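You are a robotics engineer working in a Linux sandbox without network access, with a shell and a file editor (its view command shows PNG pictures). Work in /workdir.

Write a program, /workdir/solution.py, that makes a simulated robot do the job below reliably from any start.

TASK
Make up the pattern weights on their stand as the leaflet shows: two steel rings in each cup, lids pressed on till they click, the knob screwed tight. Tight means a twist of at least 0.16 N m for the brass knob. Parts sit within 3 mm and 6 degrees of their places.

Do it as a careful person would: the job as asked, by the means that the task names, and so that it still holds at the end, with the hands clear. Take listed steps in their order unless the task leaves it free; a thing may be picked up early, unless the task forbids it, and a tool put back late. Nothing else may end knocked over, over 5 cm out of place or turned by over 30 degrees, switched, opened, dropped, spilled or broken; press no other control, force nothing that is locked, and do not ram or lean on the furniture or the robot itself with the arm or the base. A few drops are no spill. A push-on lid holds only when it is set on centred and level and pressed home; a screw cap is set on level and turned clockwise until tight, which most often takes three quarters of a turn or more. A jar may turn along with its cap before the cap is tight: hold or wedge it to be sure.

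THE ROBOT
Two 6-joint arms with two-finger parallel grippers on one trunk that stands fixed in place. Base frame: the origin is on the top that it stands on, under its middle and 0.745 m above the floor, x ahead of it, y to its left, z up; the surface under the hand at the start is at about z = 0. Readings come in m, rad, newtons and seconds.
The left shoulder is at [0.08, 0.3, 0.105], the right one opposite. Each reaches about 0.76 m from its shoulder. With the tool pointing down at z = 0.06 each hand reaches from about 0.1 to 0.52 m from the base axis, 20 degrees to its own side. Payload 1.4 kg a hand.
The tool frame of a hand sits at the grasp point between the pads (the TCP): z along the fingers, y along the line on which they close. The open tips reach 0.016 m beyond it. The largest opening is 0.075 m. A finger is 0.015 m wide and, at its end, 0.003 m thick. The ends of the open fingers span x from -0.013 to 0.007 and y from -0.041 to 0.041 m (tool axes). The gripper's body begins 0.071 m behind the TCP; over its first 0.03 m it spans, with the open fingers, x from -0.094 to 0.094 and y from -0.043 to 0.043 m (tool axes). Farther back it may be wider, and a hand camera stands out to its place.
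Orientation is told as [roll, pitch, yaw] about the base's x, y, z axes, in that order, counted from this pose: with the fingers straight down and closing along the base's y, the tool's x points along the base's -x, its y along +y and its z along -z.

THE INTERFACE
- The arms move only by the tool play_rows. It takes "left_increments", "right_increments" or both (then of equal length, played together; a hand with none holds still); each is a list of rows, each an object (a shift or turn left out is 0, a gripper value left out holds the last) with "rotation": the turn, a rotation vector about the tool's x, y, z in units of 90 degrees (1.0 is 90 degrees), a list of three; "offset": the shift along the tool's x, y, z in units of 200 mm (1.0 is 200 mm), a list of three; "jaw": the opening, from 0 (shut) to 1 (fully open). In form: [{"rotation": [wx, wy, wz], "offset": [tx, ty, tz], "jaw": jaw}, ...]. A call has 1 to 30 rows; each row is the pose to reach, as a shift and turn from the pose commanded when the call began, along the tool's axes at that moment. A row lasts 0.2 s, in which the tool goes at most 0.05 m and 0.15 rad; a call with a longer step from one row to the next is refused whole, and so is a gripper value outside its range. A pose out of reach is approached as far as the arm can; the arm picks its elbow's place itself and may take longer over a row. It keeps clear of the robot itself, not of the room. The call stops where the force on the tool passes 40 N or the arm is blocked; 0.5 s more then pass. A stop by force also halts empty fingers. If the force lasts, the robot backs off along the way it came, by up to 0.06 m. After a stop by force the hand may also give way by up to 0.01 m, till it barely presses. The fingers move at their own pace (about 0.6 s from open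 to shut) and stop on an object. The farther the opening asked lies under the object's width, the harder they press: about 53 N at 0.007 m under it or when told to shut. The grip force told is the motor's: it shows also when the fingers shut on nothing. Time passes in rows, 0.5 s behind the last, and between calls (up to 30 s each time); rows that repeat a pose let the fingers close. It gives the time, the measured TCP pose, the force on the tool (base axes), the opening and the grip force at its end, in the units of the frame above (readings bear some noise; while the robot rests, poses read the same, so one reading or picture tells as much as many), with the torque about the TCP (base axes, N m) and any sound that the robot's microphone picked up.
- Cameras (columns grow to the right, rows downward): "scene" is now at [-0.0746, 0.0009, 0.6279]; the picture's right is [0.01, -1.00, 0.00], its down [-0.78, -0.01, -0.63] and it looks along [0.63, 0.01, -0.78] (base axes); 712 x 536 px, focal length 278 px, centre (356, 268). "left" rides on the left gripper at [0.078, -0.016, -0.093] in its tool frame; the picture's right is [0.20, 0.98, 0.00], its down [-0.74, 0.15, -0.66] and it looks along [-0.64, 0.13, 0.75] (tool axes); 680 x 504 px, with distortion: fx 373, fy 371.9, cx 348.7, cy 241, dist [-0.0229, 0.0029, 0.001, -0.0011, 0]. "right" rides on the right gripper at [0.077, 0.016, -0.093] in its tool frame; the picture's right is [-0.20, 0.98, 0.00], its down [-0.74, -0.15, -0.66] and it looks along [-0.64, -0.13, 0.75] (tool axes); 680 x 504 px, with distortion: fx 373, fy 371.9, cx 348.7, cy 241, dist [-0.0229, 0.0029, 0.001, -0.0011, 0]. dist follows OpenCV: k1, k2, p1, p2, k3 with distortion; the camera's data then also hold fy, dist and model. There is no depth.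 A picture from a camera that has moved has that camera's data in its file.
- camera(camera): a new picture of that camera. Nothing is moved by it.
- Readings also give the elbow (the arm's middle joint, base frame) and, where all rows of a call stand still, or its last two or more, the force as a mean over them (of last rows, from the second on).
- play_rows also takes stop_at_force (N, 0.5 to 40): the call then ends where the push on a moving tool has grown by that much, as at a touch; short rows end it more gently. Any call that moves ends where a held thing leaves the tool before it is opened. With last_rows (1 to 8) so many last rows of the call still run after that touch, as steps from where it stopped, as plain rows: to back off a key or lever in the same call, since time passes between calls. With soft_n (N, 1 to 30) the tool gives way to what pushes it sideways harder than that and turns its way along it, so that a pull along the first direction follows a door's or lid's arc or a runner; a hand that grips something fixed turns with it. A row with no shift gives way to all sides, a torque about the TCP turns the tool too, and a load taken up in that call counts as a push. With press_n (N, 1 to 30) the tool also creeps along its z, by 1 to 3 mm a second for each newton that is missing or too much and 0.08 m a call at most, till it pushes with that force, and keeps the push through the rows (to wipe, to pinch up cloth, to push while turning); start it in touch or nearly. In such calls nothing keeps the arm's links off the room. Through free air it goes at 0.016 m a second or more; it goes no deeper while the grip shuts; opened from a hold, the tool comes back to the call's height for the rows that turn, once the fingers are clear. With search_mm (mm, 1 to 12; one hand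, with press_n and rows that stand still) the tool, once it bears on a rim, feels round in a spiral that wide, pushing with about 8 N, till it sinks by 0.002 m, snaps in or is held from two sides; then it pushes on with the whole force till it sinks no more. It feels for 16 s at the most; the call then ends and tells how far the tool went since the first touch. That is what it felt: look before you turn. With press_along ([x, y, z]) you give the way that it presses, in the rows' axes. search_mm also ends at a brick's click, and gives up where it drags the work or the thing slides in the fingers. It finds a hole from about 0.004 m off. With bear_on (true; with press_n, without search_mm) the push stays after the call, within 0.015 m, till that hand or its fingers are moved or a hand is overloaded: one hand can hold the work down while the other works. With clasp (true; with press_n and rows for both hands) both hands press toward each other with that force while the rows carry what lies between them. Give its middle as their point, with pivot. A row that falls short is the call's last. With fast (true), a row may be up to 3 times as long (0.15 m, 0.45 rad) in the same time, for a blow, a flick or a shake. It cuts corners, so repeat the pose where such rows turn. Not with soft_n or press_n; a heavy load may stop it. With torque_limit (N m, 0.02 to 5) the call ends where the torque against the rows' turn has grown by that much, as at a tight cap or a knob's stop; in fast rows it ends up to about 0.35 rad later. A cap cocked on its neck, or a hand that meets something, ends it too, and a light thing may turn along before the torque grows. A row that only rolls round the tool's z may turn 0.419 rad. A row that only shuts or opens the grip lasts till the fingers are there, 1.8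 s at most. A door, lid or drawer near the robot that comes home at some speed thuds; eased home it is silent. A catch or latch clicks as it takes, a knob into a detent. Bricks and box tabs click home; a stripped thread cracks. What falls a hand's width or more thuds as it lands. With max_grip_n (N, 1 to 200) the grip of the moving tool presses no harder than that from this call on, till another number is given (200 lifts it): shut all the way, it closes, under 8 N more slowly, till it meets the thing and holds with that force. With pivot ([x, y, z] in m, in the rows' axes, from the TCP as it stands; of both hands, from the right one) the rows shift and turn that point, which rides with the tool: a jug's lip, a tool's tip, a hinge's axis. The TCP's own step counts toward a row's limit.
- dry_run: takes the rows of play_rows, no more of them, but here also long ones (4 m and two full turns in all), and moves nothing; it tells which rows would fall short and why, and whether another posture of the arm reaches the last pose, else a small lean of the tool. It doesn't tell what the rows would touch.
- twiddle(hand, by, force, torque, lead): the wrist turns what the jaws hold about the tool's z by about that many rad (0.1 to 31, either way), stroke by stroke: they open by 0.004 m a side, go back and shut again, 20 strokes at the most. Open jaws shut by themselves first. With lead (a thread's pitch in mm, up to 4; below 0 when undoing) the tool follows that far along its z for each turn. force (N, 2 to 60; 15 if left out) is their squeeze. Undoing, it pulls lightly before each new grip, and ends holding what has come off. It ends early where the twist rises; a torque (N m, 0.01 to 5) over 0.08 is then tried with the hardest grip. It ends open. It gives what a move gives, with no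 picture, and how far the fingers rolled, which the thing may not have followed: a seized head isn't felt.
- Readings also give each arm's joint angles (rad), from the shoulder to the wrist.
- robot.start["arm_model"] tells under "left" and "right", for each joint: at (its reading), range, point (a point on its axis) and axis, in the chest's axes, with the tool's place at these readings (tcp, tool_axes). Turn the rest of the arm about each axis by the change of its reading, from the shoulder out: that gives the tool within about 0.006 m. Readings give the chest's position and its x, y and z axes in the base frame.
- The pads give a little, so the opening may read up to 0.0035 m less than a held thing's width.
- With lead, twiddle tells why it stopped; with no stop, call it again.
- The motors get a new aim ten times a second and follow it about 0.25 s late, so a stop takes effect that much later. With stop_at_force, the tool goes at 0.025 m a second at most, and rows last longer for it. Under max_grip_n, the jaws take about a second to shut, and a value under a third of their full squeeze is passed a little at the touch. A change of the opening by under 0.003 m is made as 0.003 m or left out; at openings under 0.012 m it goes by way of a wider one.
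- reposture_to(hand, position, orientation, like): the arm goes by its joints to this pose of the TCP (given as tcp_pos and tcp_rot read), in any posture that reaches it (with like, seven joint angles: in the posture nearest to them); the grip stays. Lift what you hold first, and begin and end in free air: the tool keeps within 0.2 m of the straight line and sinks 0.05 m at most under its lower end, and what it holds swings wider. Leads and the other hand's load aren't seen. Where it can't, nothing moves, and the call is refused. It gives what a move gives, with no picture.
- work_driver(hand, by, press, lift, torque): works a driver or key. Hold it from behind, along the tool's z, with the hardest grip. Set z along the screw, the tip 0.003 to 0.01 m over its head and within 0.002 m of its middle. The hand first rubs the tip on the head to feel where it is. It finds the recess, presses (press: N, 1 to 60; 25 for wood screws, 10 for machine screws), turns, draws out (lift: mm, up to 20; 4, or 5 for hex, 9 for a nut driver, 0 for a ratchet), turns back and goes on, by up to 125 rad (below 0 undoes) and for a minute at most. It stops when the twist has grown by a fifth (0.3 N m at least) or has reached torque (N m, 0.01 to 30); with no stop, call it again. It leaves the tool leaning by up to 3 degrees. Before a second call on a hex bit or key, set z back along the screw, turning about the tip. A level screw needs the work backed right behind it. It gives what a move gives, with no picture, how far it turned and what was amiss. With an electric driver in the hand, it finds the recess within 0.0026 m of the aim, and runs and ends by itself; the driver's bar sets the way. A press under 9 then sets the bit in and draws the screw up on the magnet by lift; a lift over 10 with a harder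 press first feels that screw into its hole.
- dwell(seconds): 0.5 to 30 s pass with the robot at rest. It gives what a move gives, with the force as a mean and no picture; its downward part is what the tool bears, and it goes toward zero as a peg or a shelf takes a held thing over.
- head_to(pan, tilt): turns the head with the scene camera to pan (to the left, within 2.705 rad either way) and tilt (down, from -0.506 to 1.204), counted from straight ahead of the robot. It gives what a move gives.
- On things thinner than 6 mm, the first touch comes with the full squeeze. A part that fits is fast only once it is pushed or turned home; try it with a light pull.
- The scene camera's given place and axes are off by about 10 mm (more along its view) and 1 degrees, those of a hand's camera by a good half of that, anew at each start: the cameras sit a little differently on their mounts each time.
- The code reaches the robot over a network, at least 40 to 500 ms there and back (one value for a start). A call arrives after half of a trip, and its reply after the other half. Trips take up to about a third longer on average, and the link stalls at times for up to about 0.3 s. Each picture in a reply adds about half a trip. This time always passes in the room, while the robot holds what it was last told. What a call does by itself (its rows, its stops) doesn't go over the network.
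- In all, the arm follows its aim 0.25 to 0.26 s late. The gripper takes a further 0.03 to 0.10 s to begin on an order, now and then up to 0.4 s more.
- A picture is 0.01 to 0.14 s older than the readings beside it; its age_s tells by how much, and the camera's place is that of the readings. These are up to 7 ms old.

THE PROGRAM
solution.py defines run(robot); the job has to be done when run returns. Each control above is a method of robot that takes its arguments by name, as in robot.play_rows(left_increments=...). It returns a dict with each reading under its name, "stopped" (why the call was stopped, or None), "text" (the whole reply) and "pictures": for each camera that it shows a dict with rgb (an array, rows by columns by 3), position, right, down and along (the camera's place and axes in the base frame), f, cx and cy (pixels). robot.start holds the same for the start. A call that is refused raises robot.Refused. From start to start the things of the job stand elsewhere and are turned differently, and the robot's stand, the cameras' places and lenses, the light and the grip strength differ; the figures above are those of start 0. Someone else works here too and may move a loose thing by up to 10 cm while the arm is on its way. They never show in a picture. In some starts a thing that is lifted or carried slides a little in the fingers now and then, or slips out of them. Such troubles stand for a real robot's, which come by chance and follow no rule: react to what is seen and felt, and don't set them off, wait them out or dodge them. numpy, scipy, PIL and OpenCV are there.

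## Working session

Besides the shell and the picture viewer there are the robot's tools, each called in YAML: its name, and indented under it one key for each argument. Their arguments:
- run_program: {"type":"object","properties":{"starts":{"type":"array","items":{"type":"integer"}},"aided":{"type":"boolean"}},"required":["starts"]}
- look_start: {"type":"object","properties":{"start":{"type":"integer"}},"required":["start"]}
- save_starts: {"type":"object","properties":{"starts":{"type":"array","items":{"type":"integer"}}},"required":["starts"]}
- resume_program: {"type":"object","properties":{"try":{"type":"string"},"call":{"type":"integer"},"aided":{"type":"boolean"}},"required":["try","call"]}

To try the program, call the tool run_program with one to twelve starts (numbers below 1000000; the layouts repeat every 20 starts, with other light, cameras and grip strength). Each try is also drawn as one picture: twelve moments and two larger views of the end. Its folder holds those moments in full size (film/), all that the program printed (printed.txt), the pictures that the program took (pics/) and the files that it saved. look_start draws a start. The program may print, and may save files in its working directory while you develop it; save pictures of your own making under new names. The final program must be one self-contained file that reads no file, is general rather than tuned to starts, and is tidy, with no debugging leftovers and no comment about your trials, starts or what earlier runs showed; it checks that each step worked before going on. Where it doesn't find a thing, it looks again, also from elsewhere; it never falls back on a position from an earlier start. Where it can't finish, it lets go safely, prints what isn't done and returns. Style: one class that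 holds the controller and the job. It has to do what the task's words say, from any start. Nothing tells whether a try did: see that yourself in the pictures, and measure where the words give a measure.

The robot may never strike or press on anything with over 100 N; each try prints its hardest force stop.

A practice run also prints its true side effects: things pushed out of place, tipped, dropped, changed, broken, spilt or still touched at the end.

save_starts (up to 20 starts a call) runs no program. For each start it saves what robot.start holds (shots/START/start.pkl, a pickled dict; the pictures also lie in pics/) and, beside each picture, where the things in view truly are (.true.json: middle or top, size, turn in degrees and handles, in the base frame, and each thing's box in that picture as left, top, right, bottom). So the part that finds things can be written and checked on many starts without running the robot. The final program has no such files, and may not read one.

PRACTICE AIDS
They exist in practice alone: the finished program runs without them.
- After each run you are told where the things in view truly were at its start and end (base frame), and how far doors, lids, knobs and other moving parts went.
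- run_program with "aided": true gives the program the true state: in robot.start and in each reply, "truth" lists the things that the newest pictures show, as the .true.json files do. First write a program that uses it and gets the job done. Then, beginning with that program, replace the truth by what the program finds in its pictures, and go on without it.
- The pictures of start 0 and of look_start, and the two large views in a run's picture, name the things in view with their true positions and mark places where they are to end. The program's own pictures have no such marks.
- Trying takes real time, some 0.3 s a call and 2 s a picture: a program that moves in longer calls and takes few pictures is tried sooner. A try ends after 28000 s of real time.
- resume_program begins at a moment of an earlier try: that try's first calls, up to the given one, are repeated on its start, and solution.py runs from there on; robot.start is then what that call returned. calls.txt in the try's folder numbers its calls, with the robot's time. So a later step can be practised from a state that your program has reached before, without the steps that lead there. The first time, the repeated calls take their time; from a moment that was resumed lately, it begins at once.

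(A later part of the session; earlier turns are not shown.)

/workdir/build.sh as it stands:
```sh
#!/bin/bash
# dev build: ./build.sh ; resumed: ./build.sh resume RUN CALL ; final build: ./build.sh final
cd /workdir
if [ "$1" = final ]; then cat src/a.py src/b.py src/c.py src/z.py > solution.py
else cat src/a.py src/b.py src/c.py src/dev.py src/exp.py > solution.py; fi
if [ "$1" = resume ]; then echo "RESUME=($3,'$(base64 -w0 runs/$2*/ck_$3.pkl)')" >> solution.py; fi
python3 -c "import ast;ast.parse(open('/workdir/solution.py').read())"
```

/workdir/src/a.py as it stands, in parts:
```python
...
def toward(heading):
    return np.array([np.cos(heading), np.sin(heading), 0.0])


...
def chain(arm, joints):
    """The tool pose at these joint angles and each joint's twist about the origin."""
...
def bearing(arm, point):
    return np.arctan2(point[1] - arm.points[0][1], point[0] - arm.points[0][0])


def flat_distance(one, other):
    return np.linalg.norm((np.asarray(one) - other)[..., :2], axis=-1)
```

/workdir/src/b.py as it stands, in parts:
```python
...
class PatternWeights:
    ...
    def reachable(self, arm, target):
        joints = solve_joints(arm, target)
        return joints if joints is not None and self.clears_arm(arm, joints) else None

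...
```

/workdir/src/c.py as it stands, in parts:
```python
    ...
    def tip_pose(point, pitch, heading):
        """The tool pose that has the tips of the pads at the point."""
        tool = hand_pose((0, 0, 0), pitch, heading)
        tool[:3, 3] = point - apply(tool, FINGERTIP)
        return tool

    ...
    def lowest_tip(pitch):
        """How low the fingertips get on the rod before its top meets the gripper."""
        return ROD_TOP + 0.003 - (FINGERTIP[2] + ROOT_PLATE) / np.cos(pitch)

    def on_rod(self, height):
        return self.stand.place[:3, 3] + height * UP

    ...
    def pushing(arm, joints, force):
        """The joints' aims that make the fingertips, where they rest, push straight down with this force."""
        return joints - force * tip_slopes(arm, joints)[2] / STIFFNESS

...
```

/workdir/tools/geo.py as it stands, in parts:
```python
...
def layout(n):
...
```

```bash
cd /workdir; sed -n 346,670p src/c.py; cat src/dev.py src/exp.py src/z.py
```

```text
    def slide_on(self, arm, heading):
        """Lowers the held part over the rod, to its place or as near as the hand gets, and lets go."""
        in_hand, kind = arm.held.in_hand, arm.held.kind
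        lowest = max((in_hand[2, 3] + ROOT_PLATE) / in_hand[2, 2] + 0.004,
                     self.stack_top - kind.sinks + 0.002 - ROD_TOP)
        for height in (-0.009, -0.022, lowest):
            if not self.lower(arm, heading, height) and not self.wiggle(arm, heading):
                if self.held_height(arm) > -0.016:
                    return False
                break
        self.release(arm)
        self.leave_rod(arm, heading)
        return True

    def leave_rod(self, arm, heading):
        """Takes the open hand up from the stack and back off the rod."""
        self.shift(arm, 0.025 * UP)
        self.shift(arm, 0.02 * UP - 0.07 * toward(heading))

    def mount(self, name, put_on):
        """Fetches a part and puts it onto the rod, anew where it is lost or misses; gives the hand."""
        arm = self.fetch(name)
        for attempt in range(9):
            heading = self.aim(arm)
            if heading is not None and put_on(arm, heading):
                return arm
            self.debug('say', 'MOUNT FAILED', heading, self.opening(arm), self.stack())
            where = apply(self.tool(arm), FINGERTIP)
            if flat_distance(where, self.on_rod(0)) < 0.02 and where[2] < ROD_TOP + 2 * HOVER:
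                self.shift(arm, (ROD_TOP + 2 * HOVER - where[2]) * UP)
            if not self.holds(arm):
                self.release(arm)
                if flat_distance(where, self.on_rod(0)) < 0.01 and name != 'knob' and self.inspect(arm, name):
                    return arm
                self.seek(name, where)
                arm = self.fetch(name)
            elif attempt % 3 == 2:
                self.put_down(arm)
                arm = self.fetch(name)
            elif heading is None:
                self.seek_stand(self.other(arm))
            else:
                arm.held.bias += (-0.003, 0.006)[attempt % 3] * toward(heading)
        raise RuntimeError(f'the {name} would not go onto the rod')

    # ------------------------------------------------------------ checking the stack

    def seat_height(self, name):
        """Where the underside of the next part belongs."""
        if name == 'ring':
            return self.stack_top - CUP_DEPTH + self.done[-1:].count('ring') * KINDS['ring'].height
        return self.stack_top - KINDS[name].sinks

    def fit_on_rod(self, view, model, height, hexagonal):
        yaws = yaw_of(self.stand.place) + (np.arange(8) * SIXTH / 8 if hexagonal else np.zeros(1))
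        fit = self.fit_near(view, model, [upright(self.on_rod(height), yaw) for yaw in yaws], 0.008, 0.0007)
        self.debug('inspect', None, view, fit, height)
        return fit

    def inspect(self, arm, name):
        """How far the topmost part lies above its place and is turned from it; None if it is not seen."""
        kind, height = KINDS[name], self.seat_height(name)
        arm.jaw = FULL_OPENING
        self.park(self.other(arm))
        for swivel in (0.0, 0.5, -0.5):
            goal = self.vantage(arm, self.on_rod(height + 0.015), 0.4, swivel, 0.22, -0.08)
            if goal is None or not self.swing(arm, goal):
                continue
            view, model, level = self.hand_view(arm), kind.shape, height
            view = without(view, cover(view, [apply(self.stand.place, rod)
                                              for rod in stand_shape(height + kind.height).solids[1:]], 3))
            if name == 'ring':
                cup = self.fit_on_rod(view, CUP, self.stack_top - CUP_HEIGHT, True)
                if cup.quality < 0.6:
                    continue
                level += cup.place[2, 3] + CUP_HEIGHT - self.stack_top
                model = shape(rims=RING.creases + RING.rims)
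                view = without(view, ~cover(view, [apply(cup.place, loop(23.5, CUP_HEIGHT / MM, 6))], 0))
            fit = self.fit_on_rod(view, model, level, kind.hexagonal)
            if fit.quality > (0.7 if kind.hexagonal else 0.5) and (name != 'ring' or fit.place[2, 3] > level - 0.0045):
                return SimpleNamespace(rise=fit.place[2, 3] - level,
                                       turn=wrap(yaw_of(fit.place) - yaw_of(self.stand.place), SIXTH))
        return None

    def square(self, rim):
        """Turns a cup, and the lid that lies on it, into line by gripping their flats from the side."""
        obstacles, height = self.obstacles(), rim - 0.006
        for arm in self.arms.values():
            self.park(arm)
        for pitch, arm in product((0.7, 0.85, 1.0, 1.1), self.arms.values()):
            for heading in self.rod_headings(arm, LEAD):
                grip = self.tip_pose(self.on_rod(height) + 0.003 * toward(heading), pitch, heading)
                entry = pose(0.02 * UP - 0.07 * toward(heading)) @ grip
                if (self.lowest_tip(pitch) > height - 0.005 or self.clearance(grip, BODY_BALLS, obstacles) < 0.001
                        or self.reachable(arm, grip) is None or self.reachable(arm, entry) is None):
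                    continue
                arm.jaw = FULL_OPENING
                self.debug('say', 'square', arm.side, pitch, np.degrees(heading))
                if self.travel(arm, entry) and self.line(arm, grip, stop_at_force=10) and self.settle(arm, grip, 0.002):
                    self.set_jaw(arm, 0.0, max_grip_n=30)
                    self.set_jaw(arm, FULL_OPENING)
                self.line(arm, entry)
                return self.park(arm)

    # ------------------------------------------------------------ pressing a lid on

    @staticmethod
    def pushing(arm, joints, force):
        """The joints' aims that make the fingertips, where they rest, push straight down with this force."""
        return joints - force * tip_slopes(arm, joints)[2] / STIFFNESS

    def plan_press(self, height):
        """The arm, pitch and heading that can push hardest on the stack at this height."""
        plans = []
        for arm, pitch in product(self.arms.values(), (0.6, 0.75, 0.92)):
            for heading in self.rod_headings(arm):
                joints = self.reachable(arm, self.tip_pose(self.on_rod(height), pitch, heading))
                entry = self.on_rod(height + 0.03) - 0.07 * toward(heading)
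                if (joints is None or self.lowest_tip(pitch) > height - 0.004
                        or self.reachable(arm, self.tip_pose(entry, pitch, heading)) is None):
                    continue
                aims = [self.pushing(arm, joints, force) for force in PUSHES]
                possible = sum(self.clears_arm(arm, aim) and aim[3] < arm.limits[3, 1] - 0.03 for aim in aims)
                plans.append((possible, -pitch, -len(plans), arm, heading))
        if not plans:
            raise RuntimeError('no hand reaches the lid to press it')
        possible, pitch, _, arm, heading = max(plans)
        return arm, -pitch, heading, PUSHES[:max(possible, 1)]

    def press(self, height, opening):
        """Pushes on the stack, with a fingertip each side of the rod, ever harder until a lid clicks."""
        arm, pitch, heading, forces = self.plan_press(height)
        self.debug('press', arm, pitch, heading, forces)
        self.park(self.other(arm))
        above = self.tip_pose(self.on_rod(height + 0.012), pitch, heading)
        arm.jaw = opening
        if self.travel(arm, pose(0.018 * UP - 0.07 * toward(heading)) @ above) and self.line(arm, above):
            self.settle(arm, above, 0.002)
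            self.shift(arm, -0.015 * UP, pace=0.005)
            touch = self.joints(arm)
            for force in forces:
                ramp = np.linspace(0, force, int(force / 2) + 1)
                pulse = [self.pushing(arm, touch, push) for push in np.r_[ramp[1:], ramp[::-1]]]
                if self.open_lids == 0 or not self.play(arm, pulse):
                    break
        self.leave_rod(arm, heading)
        return self.open_lids == 0

    # ------------------------------------------------------------ screwing the knob on

    def heading_now(self, arm):
        return wrap(yaw_of(self.tool(arm)) + np.pi)

    def circle(self, arm, grip_at, heading, pace, rest=1, **options):
        """Sets the jaws and turns the hand about the rod to this heading; tells whether it got there."""
        start, path = wrap(yaw_of(tool_pose(arm, arm.aim)) + np.pi), [arm.aim]
        for between in np.linspace(start, heading, int(abs(heading - start) / pace) + 2)[1:]:
            path.append(solve_joints(arm, grip_at(between), path[-1], 0.0))
            if path[-1] is None:
                return False
        return self.play(arm, path + path[-1:] * rest, **options)

    def stroke_range(self, arm, grip_at):
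        """The lowest and highest heading of a stroke, or None where there is no room for one."""
        headings = [heading for heading in bearing(arm, self.on_rod(0)) + np.arange(-0.9, 1.0, 0.05)
                    if abs(heading) < 1.9 and self.reachable(arm, grip_at(heading)) is not None]
        return (headings[0], headings[-1]) if len(headings) > 4 else None

    def start_knob(self, arm, heading):
        """Sets the knob onto the stud, turns it until its thread takes, and tries it with a light pull."""
        pressed = partial(self.over_rod, arm, height=-0.010)
        low, high = self.stroke_range(arm, pressed) or (heading, heading)
        self.lower(arm, heading, -0.008)
        self.park(self.other(arm))
        self.debug('knob', arm, 'set')
        if self.held_height(arm) > -0.002:
            self.circle(arm, pressed, min(heading + 0.4, high), 0.04)
            self.debug('knob', arm, 'back')
        self.circle(arm, pressed, max(heading - 0.7, low), 0.04)
        self.debug('knob', arm, 'turned')
        self.knob_turned, before = heading - self.heading_now(arm), self.held_height(arm)
        self.stud = apply(self.tool(arm), arm.held.in_hand[:3, 3]) * [1, 1, 0] + (KNOB_PINCH + arm.held.bias[2]) * UP
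        self.rest_aim(arm)
        self.shift(arm, 0.008 * UP)
        self.debug('knob', arm, 'pulled')
        if not self.holds(arm) or before > -0.001 or self.held_height(arm) > before + 0.003:
            return False
        self.shift(arm, -0.008 * UP)
        self.release(arm)
        return True

    def wind_back(self, arm, grip_at, heading):
        """Opens the fingers, takes the hand round to the start of a stroke, and tells them to shut."""
        arm.jaw = KINDS['knob'].width + 0.012
        if self.circle(arm, grip_at, heading, 0.125):
            self.catch_up(arm, 0.002)
        else:
            self.settle(arm, grip_at(self.heading_now(arm) - 0.05), 0.002)
        arm.jaw = 0.0
        return self.heading_now(arm)

    def run_knob_down(self, arm, grip_at):
        """Spins the knob down its thread with a grip so light that it slips where the knob seats."""
        low, high = self.stroke_range(arm, grip_at)
        for _ in range(60):
            start = self.wind_back(arm, grip_at, high)
            whole = self.circle(arm, grip_at, max(low, start - (FREE_RUN - self.knob_turned)), 0.11, max_grip_n=14)
            self.debug('knob', arm, 'stroke')
            self.knob_turned += start - self.heading_now(arm)
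            if self.reply['stopped'] or self.knob_turned > FREE_RUN - 0.2:
                return
            if not whole:
                low = self.heading_now(arm) + 0.1

    def twist_on(self, arm):
        return self.reply[f'{arm.side}_torque'][2]

    def tighten_knob(self, arm, grip_at):
        """Turns the knob on until the twist, less the arm's own friction, is ample.

        The steps are brisk, as the weights creep round for as long as the knob rubs on them.
        """
        low, high = self.stroke_range(arm, grip_at)
        high = self.wind_back(arm, grip_at, high)
        arm.jaw, idle = KINDS['knob'].width + 0.012, []
        for heading in np.linspace(high, low, 5)[1:]:
            if not self.circle(arm, grip_at, heading, 0.1, 4):
                low = self.heading_now(arm) + 0.1
                break
            idle.append(self.twist_on(arm))
        friction, twist_felt, turned, strained = max(np.median(idle or [0]), 0.03), 0.0, 0.0, 0.0
        self.debug('say', 'friction', np.array(idle) * 100)
        while turned < 4 * np.pi:
            heading = self.wind_back(arm, grip_at, high)
            self.set_jaw(arm, 0.0, max_grip_n=KNOB_GRIP)
            if abs(self.opening(arm) - KINDS['knob'].width) > 0.005 or heading < low + 0.2:
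                return False
            while heading > low + 0.15:
                step = min(0.9 if twist_felt < TIGHT / 3 else 0.45, heading - low)
                heading, turned = heading - step, turned + step
                if not self.circle(arm, grip_at, heading, 0.23, 4, fast=True):
                    break
                twist_felt = self.twist_on(arm) - friction
                self.debug('knob', arm, 'tighten')
                strained = strained + step if twist_felt > 0.6 * TIGHT else 0.0
                if twist_felt > TIGHT or strained > 1.7:
                    return True
        return False

    def screw_knob(self):
        arm = self.mount('knob', self.start_knob)
        self.checkpoint('knob started')
        grips = [partial(self.tip_pose, self.stud, pitch) for pitch in (0.7, 0.85)]
        grip_at = next((grip for grip in grips if np.ptp(self.stroke_range(arm, grip) or 0) > 1.1), grips[-1])
        if not self.stroke_range(arm, grip_at):
            raise RuntimeError('the hand has no room to turn the knob')
        self.run_knob_down(arm, grip_at)
        self.checkpoint('knob run down')
        tight = self.tighten_knob(arm, grip_at)
        self.set_jaw(arm, KINDS['knob'].width + 2 * GAP)
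        self.leave_rod(arm, self.heading_now(arm))
        self.park(arm)
        if not tight:
            raise RuntimeError('the knob did not come tight')
        if self.open_lids and not self.press(self.stack_top, 0.036):
            raise RuntimeError('a lid sprang open under the knob')

    # ------------------------------------------------------------ the job

    def add_part(self, name):
        """Puts the next part in its place on the stack, and presses it home if it is a lid."""
        kind = KINDS[name]
        arm = self.mount(name, self.slide_on)
        for attempt in range(4):
            error = self.inspect(arm, name)
            if error is None:
                self.seek_stand(arm)
                error = self.inspect(arm, name)
            if error is None:
                raise RuntimeError(f'the {name} is not to be seen in its place')
            if kind.hexagonal and attempt < 3 and (error.rise > 0.004 or abs(error.turn - LEAD) > 0.05 + 0.015 * attempt):
                self.square(self.stack_top + CUP_HEIGHT * name.endswith('cup'))
            elif name.endswith('lid'):
                self.open_lids = 1
                if self.press(self.seat_height(name) + kind.height, 0.03):
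                    break
                self.square(self.stack_top)
            else:
                break
        else:
            raise RuntimeError(f'the {name} did not click home')
        if kind.hexagonal:
            self.cup_turn = error.turn if name.endswith('cup') else LEAD
        self.stack_top = max(self.stack_top, self.seat_height(name) + kind.height)

    def clear_away(self):
        """Lets go of whatever a hand still has, on the table, and raises both hands."""
        for arm in self.arms.values():
            tip = apply(self.tool(arm), FINGERTIP)
            if self.stand and flat_distance(tip, self.on_rod(0)) < 0.02 and tip[2] < ROD_TOP + HOVER:
                if arm.held:
                    self.release(arm)
                self.set_jaw(arm, FULL_OPENING)
                self.leave_rod(arm, self.heading_now(arm))
            if arm.held and self.holds(arm):
                self.put_down(arm)
            self.park(arm)

    def do_job(self):
        try:
            self.calibrate()
            self.complete_map()
            for name in STEPS[len(self.done):]:
                if name == 'knob':
                    self.screw_knob()
                else:
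                    self.add_part(name)
                self.done.append(name)
                self.checkpoint(name)
        except (RuntimeError, self.robot.Refused) as trouble:
            print(f'Not done: {", ".join(STEPS[len(self.done):])} ({trouble}).')
        try:
            self.clear_away()
        except (RuntimeError, self.robot.Refused) as trouble:
            print(f'The hands could not be cleared ({trouble}).')


import pickle, time, traceback, os, base64, copy
RESUME=None
np.set_printoptions(suppress=True, precision=1, linewidth=200)
NAMES={'cup':'weight cup','lid':'weight lid','ring':'steel ring','pincushion':'ring pincushion','knob':'brass knob'}
class Spy:
    def __init__(s,robot):
        s.robot=robot;s.start=robot.start;s.Refused=robot.Refused;s.n=0;s.log=[];s.truth=robot.start.get('truth',[]);s.f=open('log.txt','w');s.last=robot.start;s.truths=list(s.truth)
    def say(s,*a):
        print(f'[{s.n}]',*a,file=s.f,flush=True)
    def __getattr__(s,k):
        def call(**kw):
            r=getattr(s.robot,k)(**kw);s.n+=1
            if 'truth' in r: s.truth=r['truth'];s.truths+=r['truth']*bool(r.get('pictures'))
            if k=='camera': s.log.append((s.n,k,kw,r,s.last,copy.deepcopy({h:(a.trailing,a.held) for h,a in s.j.arms.items()})))
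            elif k!='dry_run':
                s.last=r
                ex=[l for l in r['text'].split('\n') if not l.startswith(('left','right','time','chest','head','stopped','stops so')) or 'reach' in l]
                if ex or r['stopped']: s.say('  !',k,{a:b for a,b in kw.items() if 'incre' not in a},r['stopped'],ex)
            return r
        return call
def overlay(view,fits,name,image=None):
    im=cv2.resize((view.image if image is None else image).astype(np.uint8)[:,:,::-1],None,fx=2,fy=2,interpolation=cv2.INTER_CUBIC)
    for fit in fits:
        for m in fit.matches:
            if m.view.camera is view.camera:
                for u,w in zip(project(view,apply(fit.place,m.points)),m.weights):
                    cv2.circle(im,tuple((u*2+.5).round().astype(int).tolist()),1,(0,255,0) if w>.3 else (0,0,255),-1)
    cv2.imwrite(name,im[::-1,::-1])
class Dev(PatternWeights):
    def say(s,*a): s.robot.say(*a)
    def find_mount(s,arm,view):
        f=super().find_mount(arm,view);s.say('mount',arm.side,'%.2f'%f.quality,arm.errors[9:]*1e3);return f
    def parts_in(s,view,green,doubt=1.0):
        r=super().parts_in(view,green,doubt);s.say(' parts',' '.join('%s:%.2f'%(n,f.quality) for n,f in r));return r
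    def fit_stand(s,view,*a,**k):
        f=super().fit_stand(view,*a,**k);s.say(' stand q %.2f n %d'%(f.quality,f.count),(f.place[:3,3]-s.stand.place[:3,3])*1e3);return f
    def sight(s,arm,view,fits):
        overlay(view,[f for t,f in fits],f'o{s.robot.n:03d}.jpg');super().sight(arm,view,fits)
        s.say('sight',arm.side,len(s.sightings[-1].pairs),'deg',np.degrees(arm.errors[:6]),'mm',arm.errors[6:9]*1e3,'jit',s.sightings[-1].jitter*1e3)
    def true_of(s,name,p,pool=None):
        c=[t for t in (s.robot.truths[::-1] if pool is None else pool) if t['name']==NAMES.get(name.split()[-1],name)]
        return min(c,key=lambda t:round(np.linalg.norm(np.array(t['centre'][:2])-p[:2])/.03)) if c else None
    def report(s):
        for t in s.things+[s.stand]:
            n=getattr(t,'name','weight stand');q=s.true_of(n,t.place[:3,3])
            s.say('  map',n,t.place[:2,3]*1e3,*((((t.place[:2,3]-q['centre'][:2])*1e3),'%.1f'%np.degrees(wrap(yaw_of(t.place)-np.radians(q['yaw']),SIXTH))) if q else ()))
    def checkpoint(s,label=''):
        pickle.dump({k:([] if k=='sightings' else v) for k,v in s.__dict__.items() if k not in('robot','reply')},open(f'ck_{s.robot.n}.pkl','wb'));s.say('checkpoint',label,s.reply['time'])
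    def tr(s,name,p=None):
        q=s.true_of(name,s.stand.place[:3,3] if p is None else p,s.robot.truth);return (np.array(q['centre'])*1e3,q['yaw'],q['tilt']) if q else None
    def stack(s):
        return [(t['name'].split()[-1],*(np.array(t['centre'])*1e3).round().astype(int).tolist(),t['yaw'],t['tilt']) for t in sorted(s.robot.truth,key=lambda t:t['centre'][2]*('stand' not in t['name'])) if flat_distance(t['centre'],s.stand.place[:3,3])<.02]
def run(robot):
    spy=Spy(robot);t0=time.time()
    if RESUME:
        j=Dev.__new__(Dev);j.__dict__.update(pickle.loads(base64.b64decode(RESUME[1])));j.robot=spy;j.reply=robot.start;spy.n=RESUME[0]
    else: j=Dev(spy)
    spy.j=j
    for t in j.things: t.kind=KINDS[t.name]
    try: experiment(j)
    except Exception:
        spy.say(traceback.format_exc());print(traceback.format_exc()[-600:])
    spy.say('end',spy.last['time'],time.time()-t0)
    pickle.dump((robot.start,spy.log),open('log.pkl','wb'))
def _debug(s,what,*a):
    if what=='miss':
        view,part,stand=a;eye=s.arms['left' if flat_distance(view.camera[:3,3],s.tool(s.arms['left'])[:3,3])<.135 and np.abs(view.joints-s.joints(s.arms['left'])).max()<.05 else 'right'];overlay(view,[part,stand],f'o{s.robot.n:03d}{eye.side[0]}.jpg')
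        s.say('  view',eye.side,'q %.2f/%d %.2f/%d'%(part.quality,part.count,stand.quality,stand.count),'d',(part.place[:3,3]-apply(stand.place,ROD_TOP*UP))*1e3,'stand',(stand.place-s.stand.place)[:3,3]*1e3,'tilt %.1f'%np.degrees(tilt_of(part.place)))
    if what=='hover':
        view,thing,fit=a;overlay(view,[fit],f'o{s.robot.n:03d}.jpg');s.say('  hover',thing.name,'q %.2f'%fit.quality,(fit.place-thing.place)[:3,3]*1e3,'blend',(blend((thing.place[:3,3],MAP_CERTAINTY),sighted(view,fit.place[:3,3]))-thing.place[:3,3])*1e3)
    if what=='placed':
        t=a[0];q=s.tr(t.name,t.place[:3,3]);s.say('  placed',t.place[:3,3]*1e3,'minus true',t.place[:2,3]*1e3-q[0][:2] if q else None)
    if what=='grip':
        arm,thing,T=a;h=yaw_of(T)+np.pi;s.say('  grip lag (fwd,left,up)',(s.tool(arm)-T)[:3,3]@upright(UP,h)[:3,:3]*1e3,'tip z %.1f'%(apply(s.tool(arm),FINGERTIP)[2]*1e3),s.reply[arm.side+'_force'])
    if what=='inspect':
        arm,view,fit,h=a;overlay(view,[fit],f'o{s.robot.n:03d}i.jpg');s.say('  inspect q %.2f/%d'%(fit.quality,fit.count),(fit.place[:3,3]-s.on_rod(h))*1e3,'yaw %.1f tilt %.1f'%(np.degrees(wrap(yaw_of(fit.place)-yaw_of(s.stand.place),SIXTH)),np.degrees(tilt_of(fit.place))),s.stack()[:1],s.stack()[-3:])
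    if what=='say': s.say('  ',*a)
    if what=='knob':
        arm,tag=a;T=s.tool(arm);s.say('  ',tag,'h %.1f'%np.degrees(s.heading_now(arm)),'tip',(apply(T,FINGERTIP)-s.on_rod(0))*1e3,'hh %.1f'%(s.held_height(arm)*1e3) if arm.held else '','Tz',s.reply[arm.side+'_torque'][2],'o',s.opening(arm),' '.join('%s%d:%d'%(t[0][0],t[3],t[4]) for t in s.stack() if t[0] not in('ring','lid')))
    if what=='press': s.say('  press',a[0].side,*a[1:])
    if what=='aim':
        arm,miss,part=a;s.say('  aim',miss*1e3,'bias',arm.held.bias*1e3,'in_hand',arm.held.in_hand[:3,3]*1e3,'true',s.stack()[:1],s.stack()[-1:])
    if what=='lower':
        arm,ok,T=a;s.say('  lower',ok,'lag',(s.tool(arm)-T)[:3,3]*1e3,'tip z %.1f'%(apply(s.tool(arm),FINGERTIP)[2]*1e3),s.reply[arm.side+'_force'])
Dev.debug=_debug
Dev.trays=[np.array([.3,.3,0]),np.array([.3,-.3,0])];Dev.failed_grips=[];Dev.cup_turn=0.;Dev.open_lids=0
def _calibrate(s):
    if s.stand: return
    PatternWeights.calibrate(s);s.report();s.checkpoint('calibrated')
Dev.calibrate=_calibrate
def _settle(s,arm,T,*a):
    n=s.robot.n;r=PatternWeights.settle(s,arm,T,*a);s.say('  settle',s.robot.n-n,(s.tool(arm)-T)[:3,3]*1e3);return r
Dev.settle=_settle
Dev.fit_stand=PatternWeights.fit_stand
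def _play(s,arm,path,*a,**k):
    try: r=PatternWeights.play(s,arm,path,*a,**k)
    except s.robot.Refused:
        s.say('REFUSED',arm.side,'joints',s.joints(arm)*100,'path',path[0]*100,path[-1]*100,'\n'+''.join(traceback.format_stack()[-5:-1]));raise
    off=s.joints(arm)-path[-1];f=max(np.linalg.norm(s.reply[h+'_force']) for h in s.arms)
    if np.abs(off).max()>.06 or VERBOSE: s.say('  ~play',arm.side,len(path),'from',path[0]*100,'to',path[-1]*100,'off',off*100)
    if f>9: s.say('  ~force',arm.side,s.reply['left_force'],s.reply['right_force'],traceback.extract_stack()[-2].name,traceback.extract_stack()[-3].name)
    return r
Dev.play=_play
VERBOSE=False
def experiment(j):
    if RESUME and not hasattr(j,'done'): j.done=STEPS[:-1]
    j.do_job()


def run(robot):
    PatternWeights(robot).do_job()
```

```bash
cd /workdir; cat tools/geo.py; cat tools/off.py; ls runs | tail -12; grep -h "press\|body\|blocked" runs/04[0-3]*/log.txt | cut -c1-260 | head -30
```

```text
import sys,json,pickle;sys.path.insert(0,'/workdir/tools')
from off import *
def layout(n):
    st=pickle.load(open(f'/workdir/shots/{n}/start.pkl','rb'));f=Fake(st);f.quiet=True;j=Dev(f)
    d=sum((json.load(open(f'/workdir/shots/{n}/pics/000_{c}.true.json'))['things'] for c in ('scene','left','right')),[])
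    M={'weight cup':'white cup','weight lid':'white lid','steel ring':'ring','ring pincushion':'pincushion','brass knob':'knob'}
    for t in d:
        if t['name']=='weight stand': j.stand=SimpleNamespace(kind=None,place=upright([*t['centre'][:2],0],np.radians(t['yaw'])))
        if t['name'] in M: j.note_part(M[t['name']],upright(t['centre'],np.radians(t['yaw'])))
    for a in j.arms.values(): a.aim=np.r_[-0.9,RAISED]
    return j
def fake_view(j,arm,joints):
    v=SimpleNamespace(focal=np.array([373.,372]),centre=np.array([348.7,241]),camera=camera_pose(arm,joints,np.zeros(6))[0],hidden=np.zeros((504,680),bool))
    v=without(v,cover(v,j.finger_solids(arm,tool_pose(arm,joints)),4));v.hidden[415:]=True
    return v
import sys,pickle,glob,os,time; sys.path.insert(0,'/workdir')
import importlib,solution
from solution import *
def load(run):
    d=glob.glob(f'/workdir/runs/{run}*')[0];st,log=pickle.load(open(d+'/log.pkl','rb'));return d,st,log
class Fake:
    def __init__(s,st): s.start=st;s.Refused=Exception;s.n=0;s.truths=list(st.get('truth',[]));s.truth=s.truths;s.quiet=False
    def say(s,*a):
        if not s.quiet: print(f'[{s.n}]',*a)
    def camera(s,camera): return s.entry[3]
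    def at(s,j,e):
        s.entry=e;s.n=e[0];j.reply=e[4];s.truth=e[3].get('truth',[]);s.truths+=s.truth
        if len(e)>5:
            for k,(t,h) in e[5].items(): j.arms[k].trailing=t;j.arms[k].held=h
        return e[2]['camera']
def restore(run,ck,ckrun=None):
    d,st,log=load(run);f=Fake(st);j=Dev.__new__(Dev)
    j.__dict__.update(pickle.load(open(glob.glob(f'/workdir/runs/{ckrun or run}*')[0]+f'/ck_{ck}.pkl','rb')));j.robot=f;j.reply=st
    return j,f,{e[0]:e for e in log}
037_start13
037_start2
037_start6
038_start13
039_start13
039_start2
039_start6
039_start9
040_start6
041_start9
042_start9
043_start6
[191]   press left 0.92 -1.0374508310379875 (19,)
[201]   press left 0.92 -1.0374508310379875 (22,)
[206]   ! play_rows {} stopped in row 12 (left hand): the arm was blocked (hand on something outside); the commanded pose is now the measured one ["left hand out of reach, approached as far as the arm can: row 11 (row 11: the arm would meet the robot's body; s
[211]   press left 0.92 -0.7874508310379875 (25,)
[219]   ! play_rows {} stopped in row 12 (left hand): the arm was blocked (hand on something outside); the commanded pose is now the measured one ["left hand out of reach, approached as far as the arm can: row 11 (row 11: the arm would meet the robot's body; s
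[224]   press left 0.92 -0.5374508310379875 (28,)
[236]   press left 0.92 -0.5374508310379875 (28,)
[189]   press left 0.92 -0.8724279162963045 (4, 7, 10, 13, 16, 19, 22)
[189]   press left 0.92 -0.8724279162963045 (4, 7)
[200]   press left 0.92 -0.8724279162963045 (13,)
[210]   press left 0.92 -0.8724279162963045 (19,)
[219]   press left 0.92 -0.8724279162963045 (28,)
[182]   press left 0.92 -0.5374508310379875 (28,)
```

```bash
cd /workdir; ./build.sh; grep -h "206\]" runs/040_start6/log.txt | cut -c1-900; cat > my/p1.py <<'E'
import sys;sys.path.insert(0,'/workdir/tools')
from geo import *
for n in range(20):
    j=layout(n)
    out=[]
    for height in (0.059,0.0945,0.130):
        best=[]
        for arm,pitch in product(j.arms.values(),(0.6,0.75,0.92,1.0)):
            for dh in (0,.25,-.25,.5,-.5,.75,-.75):
                heading=bearing(arm,j.on_rod(0))+dh
                q=j.reachable(arm,j.tip_pose(j.on_rod(height),pitch,heading))
                entry=j.on_rod(height+.03)-.07*toward(heading)
                if q is None or j.lowest_tip(pitch)>height-.004 or j.reachable(arm,j.tip_pose(entry,pitch,heading)) is None: continue
                a=j.pushing(arm,q,28)
                room=flat_distance((chain(arm,a)[0]@arm.mount)[:3,3],arm.points[0])
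                best.append((round(room,3),round(arm.limits[3,1]-a[3],2),arm.side[0],pitch,dh))
        if n==6 and height<.06: print(sorted(best))
        out.append(max([b for b in best if b[1]>0.03] or best))
    print(n,(j.on_rod(0)*1e3).round(),out)
E
python3 my/p1.py
```

```text
[206]   ! play_rows {} stopped in row 12 (left hand): the arm was blocked (hand on something outside); the commanded pose is now the measured one ["left hand out of reach, approached as far as the arm can: row 11 (row 11: the arm would meet the robot's body; short by 0.01 m and 0.035 rad)"]
0 [395.  78.   0.] [(np.float64(0.318), np.float64(0.84), 'r', 0.92, -0.75), (np.float64(0.38), np.float64(0.33), 'r', 0.6, -0.75), (np.float64(0.391), np.float64(0.16), 'r', 0.6, -0.75)]
1 [356. -32.   0.] [(np.float64(0.265), np.float64(0.91), 'l', 0.92, 0.75), (np.float64(0.32), np.float64(0.46), 'l', 0.6, 0.75), (np.float64(0.329), np.float64(0.32), 'l', 0.6, 0.75)]
2 [324.  78.   0.] [(np.float64(0.279), np.float64(0.89), 'r', 0.92, -0.75), (np.float64(0.336), np.float64(0.43), 'r', 0.6, -0.75), (np.float64(0.345), np.float64(0.29), 'r', 0.6, -0.75)]
3 [288. -18.   0.] [(np.float64(0.219), np.float64(0.93), 'l', 0.92, 0.75), (np.float64(0.269), np.float64(0.52), 'l', 0.6, 0.75), (np.float64(0.277), np.float64(0.38), 'l', 0.6, 0.75)]
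4 [359.  72.   0.] [(np.float64(0.293), np.float64(0.88), 'r', 0.92, -0.75), (np.float64(0.352), np.float64(0.4), 'r', 0.6, -0.75), (np.float64(0.362), np.float64(0.25), 'r', 0.6, -0.75)]
5 [387.  86.   0.] [(np.float64(0.319), np.float64(0.84), 'r', 0.92, -0.75), (np.float64(0.381), np.float64(0.32), 'r', 0.6, -0.75), (np.float64(0.392), np.float64(0.15), 'r', 0.6, -0.75)]
[(np.float64(0.053), np.float64(1.12), 'r', 1.0, 0), (np.float64(0.059), np.float64(1.12), 'r', 1.0, 0.25), (np.float64(0.065), np.float64(1.04), 'r', 0.92, 0), (np.float64(0.07), np.float64(1.03), 'r', 0.92, 0.25), (np.float64(0.071), np.float64(1.12), 'r', 1.0, -0.25), (np.float64(0.083), np.float64(1.03), 'r', 0.92, -0.25), (np.float64(0.089), np.float64(1.09), 'r', 1.0, 0.5), (np.float64(0.09), np.float64(1.19), 'l', 1.0, 0), (np.float64(0.096), np.float64(1.18), 'l', 1.0, -0.25), (np.float64(0.098), np.float64(0.99), 'r', 0.92, 0.5), (np.float64(0.103), np.float64(1.09), 'l', 0.92, 0), (np.float64(0.106), np.float64(1.18), 'l', 1.0, 0.25), (np.float64(0.108), np.float64(1.08), 'l', 0.92, -0.25), (np.float64(0.11), np.float64(1.09), 'r', 1.0, -0.5), (np.float64(0.119), np.float64(1.08), 'l', 0.92, 0.25), (np.float64(0.12), np.float64(0.99), 'r', 0.92, -0.5), (np.float64(0.124), np.float64(1.14), 'l', 1.0, -0.5), (np.float64(0.134), np.float64(1.03), 'l', 0.92, -0.5), (np.float64(0.14), np.float64(0.98), 'r', 1.0, 0.75), (np.float64(0.143), np.float64(1.14), 'l', 1.0, 0.5), (np.float64(0.146), np.float64(0.9), 'r', 0.92, 0.75), (np.float64(0.154), np.float64(1.03), 'l', 0.92, 0.5), (np.float64(0.168), np.float64(0.98), 'r', 1.0, -0.75), (np.float64(0.172), np.float64(1.02), 'l', 1.0, -0.75), (np.float64(0.174), np.float64(0.9), 'r', 0.92, -0.75), (np.float64(0.179), np.float64(0.92), 'l', 0.92, -0.75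), (np.float64(0.198), np.float64(1.02), 'l', 1.0, 0.75), (np.float64(0.206), np.float64(0.92), 'l', 0.92, 0.75)]
6 [248. -24.   0.] [(np.float64(0.206), np.float64(0.92), 'l', 0.92, 0.75), (np.float64(0.253), np.float64(0.53), 'l', 0.6, 0.75), (np.float64(0.261), np.float64(0.39), 'l', 0.6, 0.75)]
7 [360.  -6.   0.] [(np.float64(0.25), np.float64(0.92), 'l', 0.92, 0.75), (np.float64(0.304), np.float64(0.48), 'l', 0.6, 0.75), (np.float64(0.313), np.float64(0.34), 'l', 0.6, 0.75)]
8 [388.  19.   0.] [(np.float64(0.276), np.float64(0.9), 'r', 0.92, -0.75), (np.float64(0.332), np.float64(0.44), 'r', 0.6, -0.75), (np.float64(0.342), np.float64(0.3), 'r', 0.6, -0.75)]
9 [340. -34.   0.] [(np.float64(0.257), np.float64(0.91), 'l', 0.92, 0.75), (np.float64(0.311), np.float64(0.47), 'l', 0.6, 0.75), (np.float64(0.32), np.float64(0.33), 'l', 0.6, 0.75)]
10 [333.  73.   0.] [(np.float64(0.28), np.float64(0.89), 'r', 0.92, -0.75), (np.float64(0.337), np.float64(0.43), 'r', 0.6, -0.75), (np.float64(0.346), np.float64(0.29), 'r', 0.6, -0.75)]
11 [351. -41.   0.] [(np.float64(0.268), np.float64(0.91), 'l', 0.92, 0.75), (np.float64(0.323), np.float64(0.46), 'l', 0.6, 0.75), (np.float64(0.332), np.float64(0.31), 'l', 0.6, 0.75)]
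12 [338. 108.   0.] [(np.float64(0.308), np.float64(0.85), 'r', 0.92, -0.75), (np.float64(0.368), np.float64(0.36), 'r', 0.6, -0.75), (np.float64(0.379), np.float64(0.2), 'r', 0.6, -0.75)]
13 [341. 146.   0.] [(np.float64(0.338), np.float64(0.8), 'r', 0.92, -0.75), (np.float64(0.403), np.float64(0.24), 'r', 0.6, -0.75), (np.float64(0.386), np.float64(0.29), 'r', 0.75, -0.75)]
14 [328. -24.   0.] [(np.float64(0.244), np.float64(0.92), 'l', 0.92, 0.75), (np.float64(0.296), np.float64(0.49), 'l', 0.6, 0.75), (np.float64(0.305), np.float64(0.35), 'l', 0.6, 0.75)]
15 [378.  81.   0.] [(np.float64(0.31), np.float64(0.85), 'r', 0.92, -0.75), (np.float64(0.371), np.float64(0.35), 'r', 0.6, -0.75), (np.float64(0.382), np.float64(0.19), 'r', 0.6, -0.75)]
16 [392. -48.   0.] [(np.float64(0.297), np.float64(0.87), 'l', 0.92, 0.75), (np.float64(0.355), np.float64(0.39), 'l', 0.6, 0.75), (np.float64(0.365), np.float64(0.24), 'l', 0.6, 0.75)]
17 [338.  38.   0.] [(np.float64(0.258), np.float64(0.91), 'r', 0.92, -0.75), (np.float64(0.313), np.float64(0.47), 'r', 0.6, -0.75), (np.float64(0.322), np.float64(0.33), 'r', 0.6, -0.75)]
18 [389.  74.   0.] [(np.float64(0.312), np.float64(0.85), 'r', 0.92, -0.75), (np.float64(0.373), np.float64(0.35), 'r', 0.6, -0.75), (np.float64(0.384), np.float64(0.18), 'r', 0.6, -0.75)]
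19 [383. -30.   0.] [(np.float64(0.279), np.float64(0.89), 'l', 0.92, 0.75), (np.float64(0.336), np.float64(0.43), 'l', 0.6, 0.75), (np.float64(0.346), np.float64(0.29), 'l', 0.6, 0.75)]
```

```bash
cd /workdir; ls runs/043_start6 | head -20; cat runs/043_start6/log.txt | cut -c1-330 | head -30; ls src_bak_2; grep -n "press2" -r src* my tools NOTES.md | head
```

```text
calls.txt
ck_182.pkl
film
film.png
log.pkl
log.txt
o158.jpg
o161.jpg
o170l.jpg
o170r.jpg
o182i.jpg
o193i.jpg
pics
printed.txt
solution.py
[152]    fetch white lid left [305.6 251.6   5. ] 0.62 -4
[158]   hover white lid q 1.00 [-0.8  0.1  1.4] blend [0.1 0.1 0.1]
[160]   settle 1 [ 0.2 -0.5 -0.1]
[161]   hover white lid q 0.99 [0.1 0.  1.5] blend [0.9 0.1 0.7]
[161]   placed [304.7 251.7   7. ] minus true [-0.3  2.7]
[162]   grip lag (fwd,left,up) [-0.6 -1.2 -0.5] tip z 13.5 [-0.4, 0.0, -0.2]
[168]   settle 1 [ 1.1  1.8 -2.1]
[170]   view left q 0.82/157 0.76/109 d [-0.   2.9  9.1] stand [ 0.2 -1.3  0.9] tilt 0.3
[170]   view right q 0.73/60 0.92/167 d [ 0.2 -0.2  7.6] stand [-1.   0.9  1.8] tilt 0.6
[170]   aim [0.8 1.2 7.8] bias [0.2 0.2 2.4] in_hand [ 8.3 -0.3 21.1] true [('stand', 248, -24, 83, -94.0, 0)] [('lid', 249, -23, 180, -151.0, 1)]
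[173]   settle 3 [-0.4  1.   1. ]
[174]   lower True lag [-0.4 -0.2 -2.5] tip z 160.9 [-0.2, -1.0, 0.2]
[175]   lower True lag [-0.  -0.4 -1.9] tip z 148.4 [0.8, -1.7, 0.5]
[176]   lower True lag [-0.9 -0.1  1. ] tip z 86.5 [0.0, -0.1, 1.3]
[182]   inspect q 0.82/95 [-0.1  0.   2.3] yaw 3.1 tilt 0.3 [('stand', 248, -24, 83, -94.0, 0)] [('cup', 249, -25, 37, -151.0, 0), ('ring', 248, -24, 40, -64.0, 0), ('lid', 249, -24, 53, -152.0, 0)]
[182] checkpoint lid lies 433.9
[182]   press left 0.92 -0.5374508310379875 (28,)
[187]   settle 2 [1.1 0.7 1.1]
[188] touch [ 2.  -0.4  2.1] [-0.3, 0.4, -0.1]
[189]   ! play_rows {'fast': True} None ['heard: snap']
[189] after (2, 15, 28, 28, 28, 15, 5, 0) [ 8.1 -1.6  6.8]
[193]   inspect q 0.79/94 [ 0.  -0.2  1.4] yaw 3.9 tilt 0.5 [('stand', 248, -24, 83, -94.0, 0)] [('cup', 249, -25, 37, -151.0, 0), ('ring', 248, -24, 40, -63.0, 0), ('lid', 249, -25, 52, -151.0, 0)]
[193] end 463.7 58.341124534606934
a.py
b.py
c.py
dev.py
exp.py
exp_job.py
z.py
```

```bash
cd /workdir; grep -n "def press2" -A32 runs/043_start6/solution.py | cut -c1-220 | grep -v RESUME=
```

```text
1777:def press2(self,height,opening,ramps,**k):
1778-        arm, pitch, heading, forces = self.plan_press(height)
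1779-        self.debug('press', arm, pitch, heading, forces)
1780-        self.park(self.other(arm))
1781-        above = self.tip_pose(self.on_rod(height + 0.012), pitch, heading)
1782-        arm.jaw = opening
1783-        if self.travel(arm, pose(0.018 * UP - 0.07 * toward(heading)) @ above) and self.line(arm, above):
1784-            self.settle(arm, above, 0.002)
1785-            self.shift(arm, -0.011 * UP, pace=0.005)
1786-            touch = self.joints(arm);self.say('touch',(apply(self.tool(arm),FINGERTIP)-self.on_rod(height))*1e3,self.reply[arm.side+'_force'])
1787-            for ramp in ramps:
1788-                if self.open_lids == 0 or not self.play(arm, [self.pushing(arm, touch, push) for push in ramp],**k): break
1789-                self.say('after',ramp,(apply(self.tool(arm),FINGERTIP)-self.on_rod(height))*1e3)
1790-        self.leave_rod(arm, heading)
1791-def experiment(j):
1792-    global PUSHES
1793-    name='white lid';PUSHES=(28,)
1794-    arm=j.mount(name,j.slide_on);j.inspect(arm,name);j.checkpoint('lid lies')
1795-    j.open_lids=1
1796-    press2(j,j.seat_height(name)+KINDS[name].height+.001,0.03,[(2,15,28,28,28,15,5,0)],fast=True)
1797-    j.inspect(arm,name)
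```

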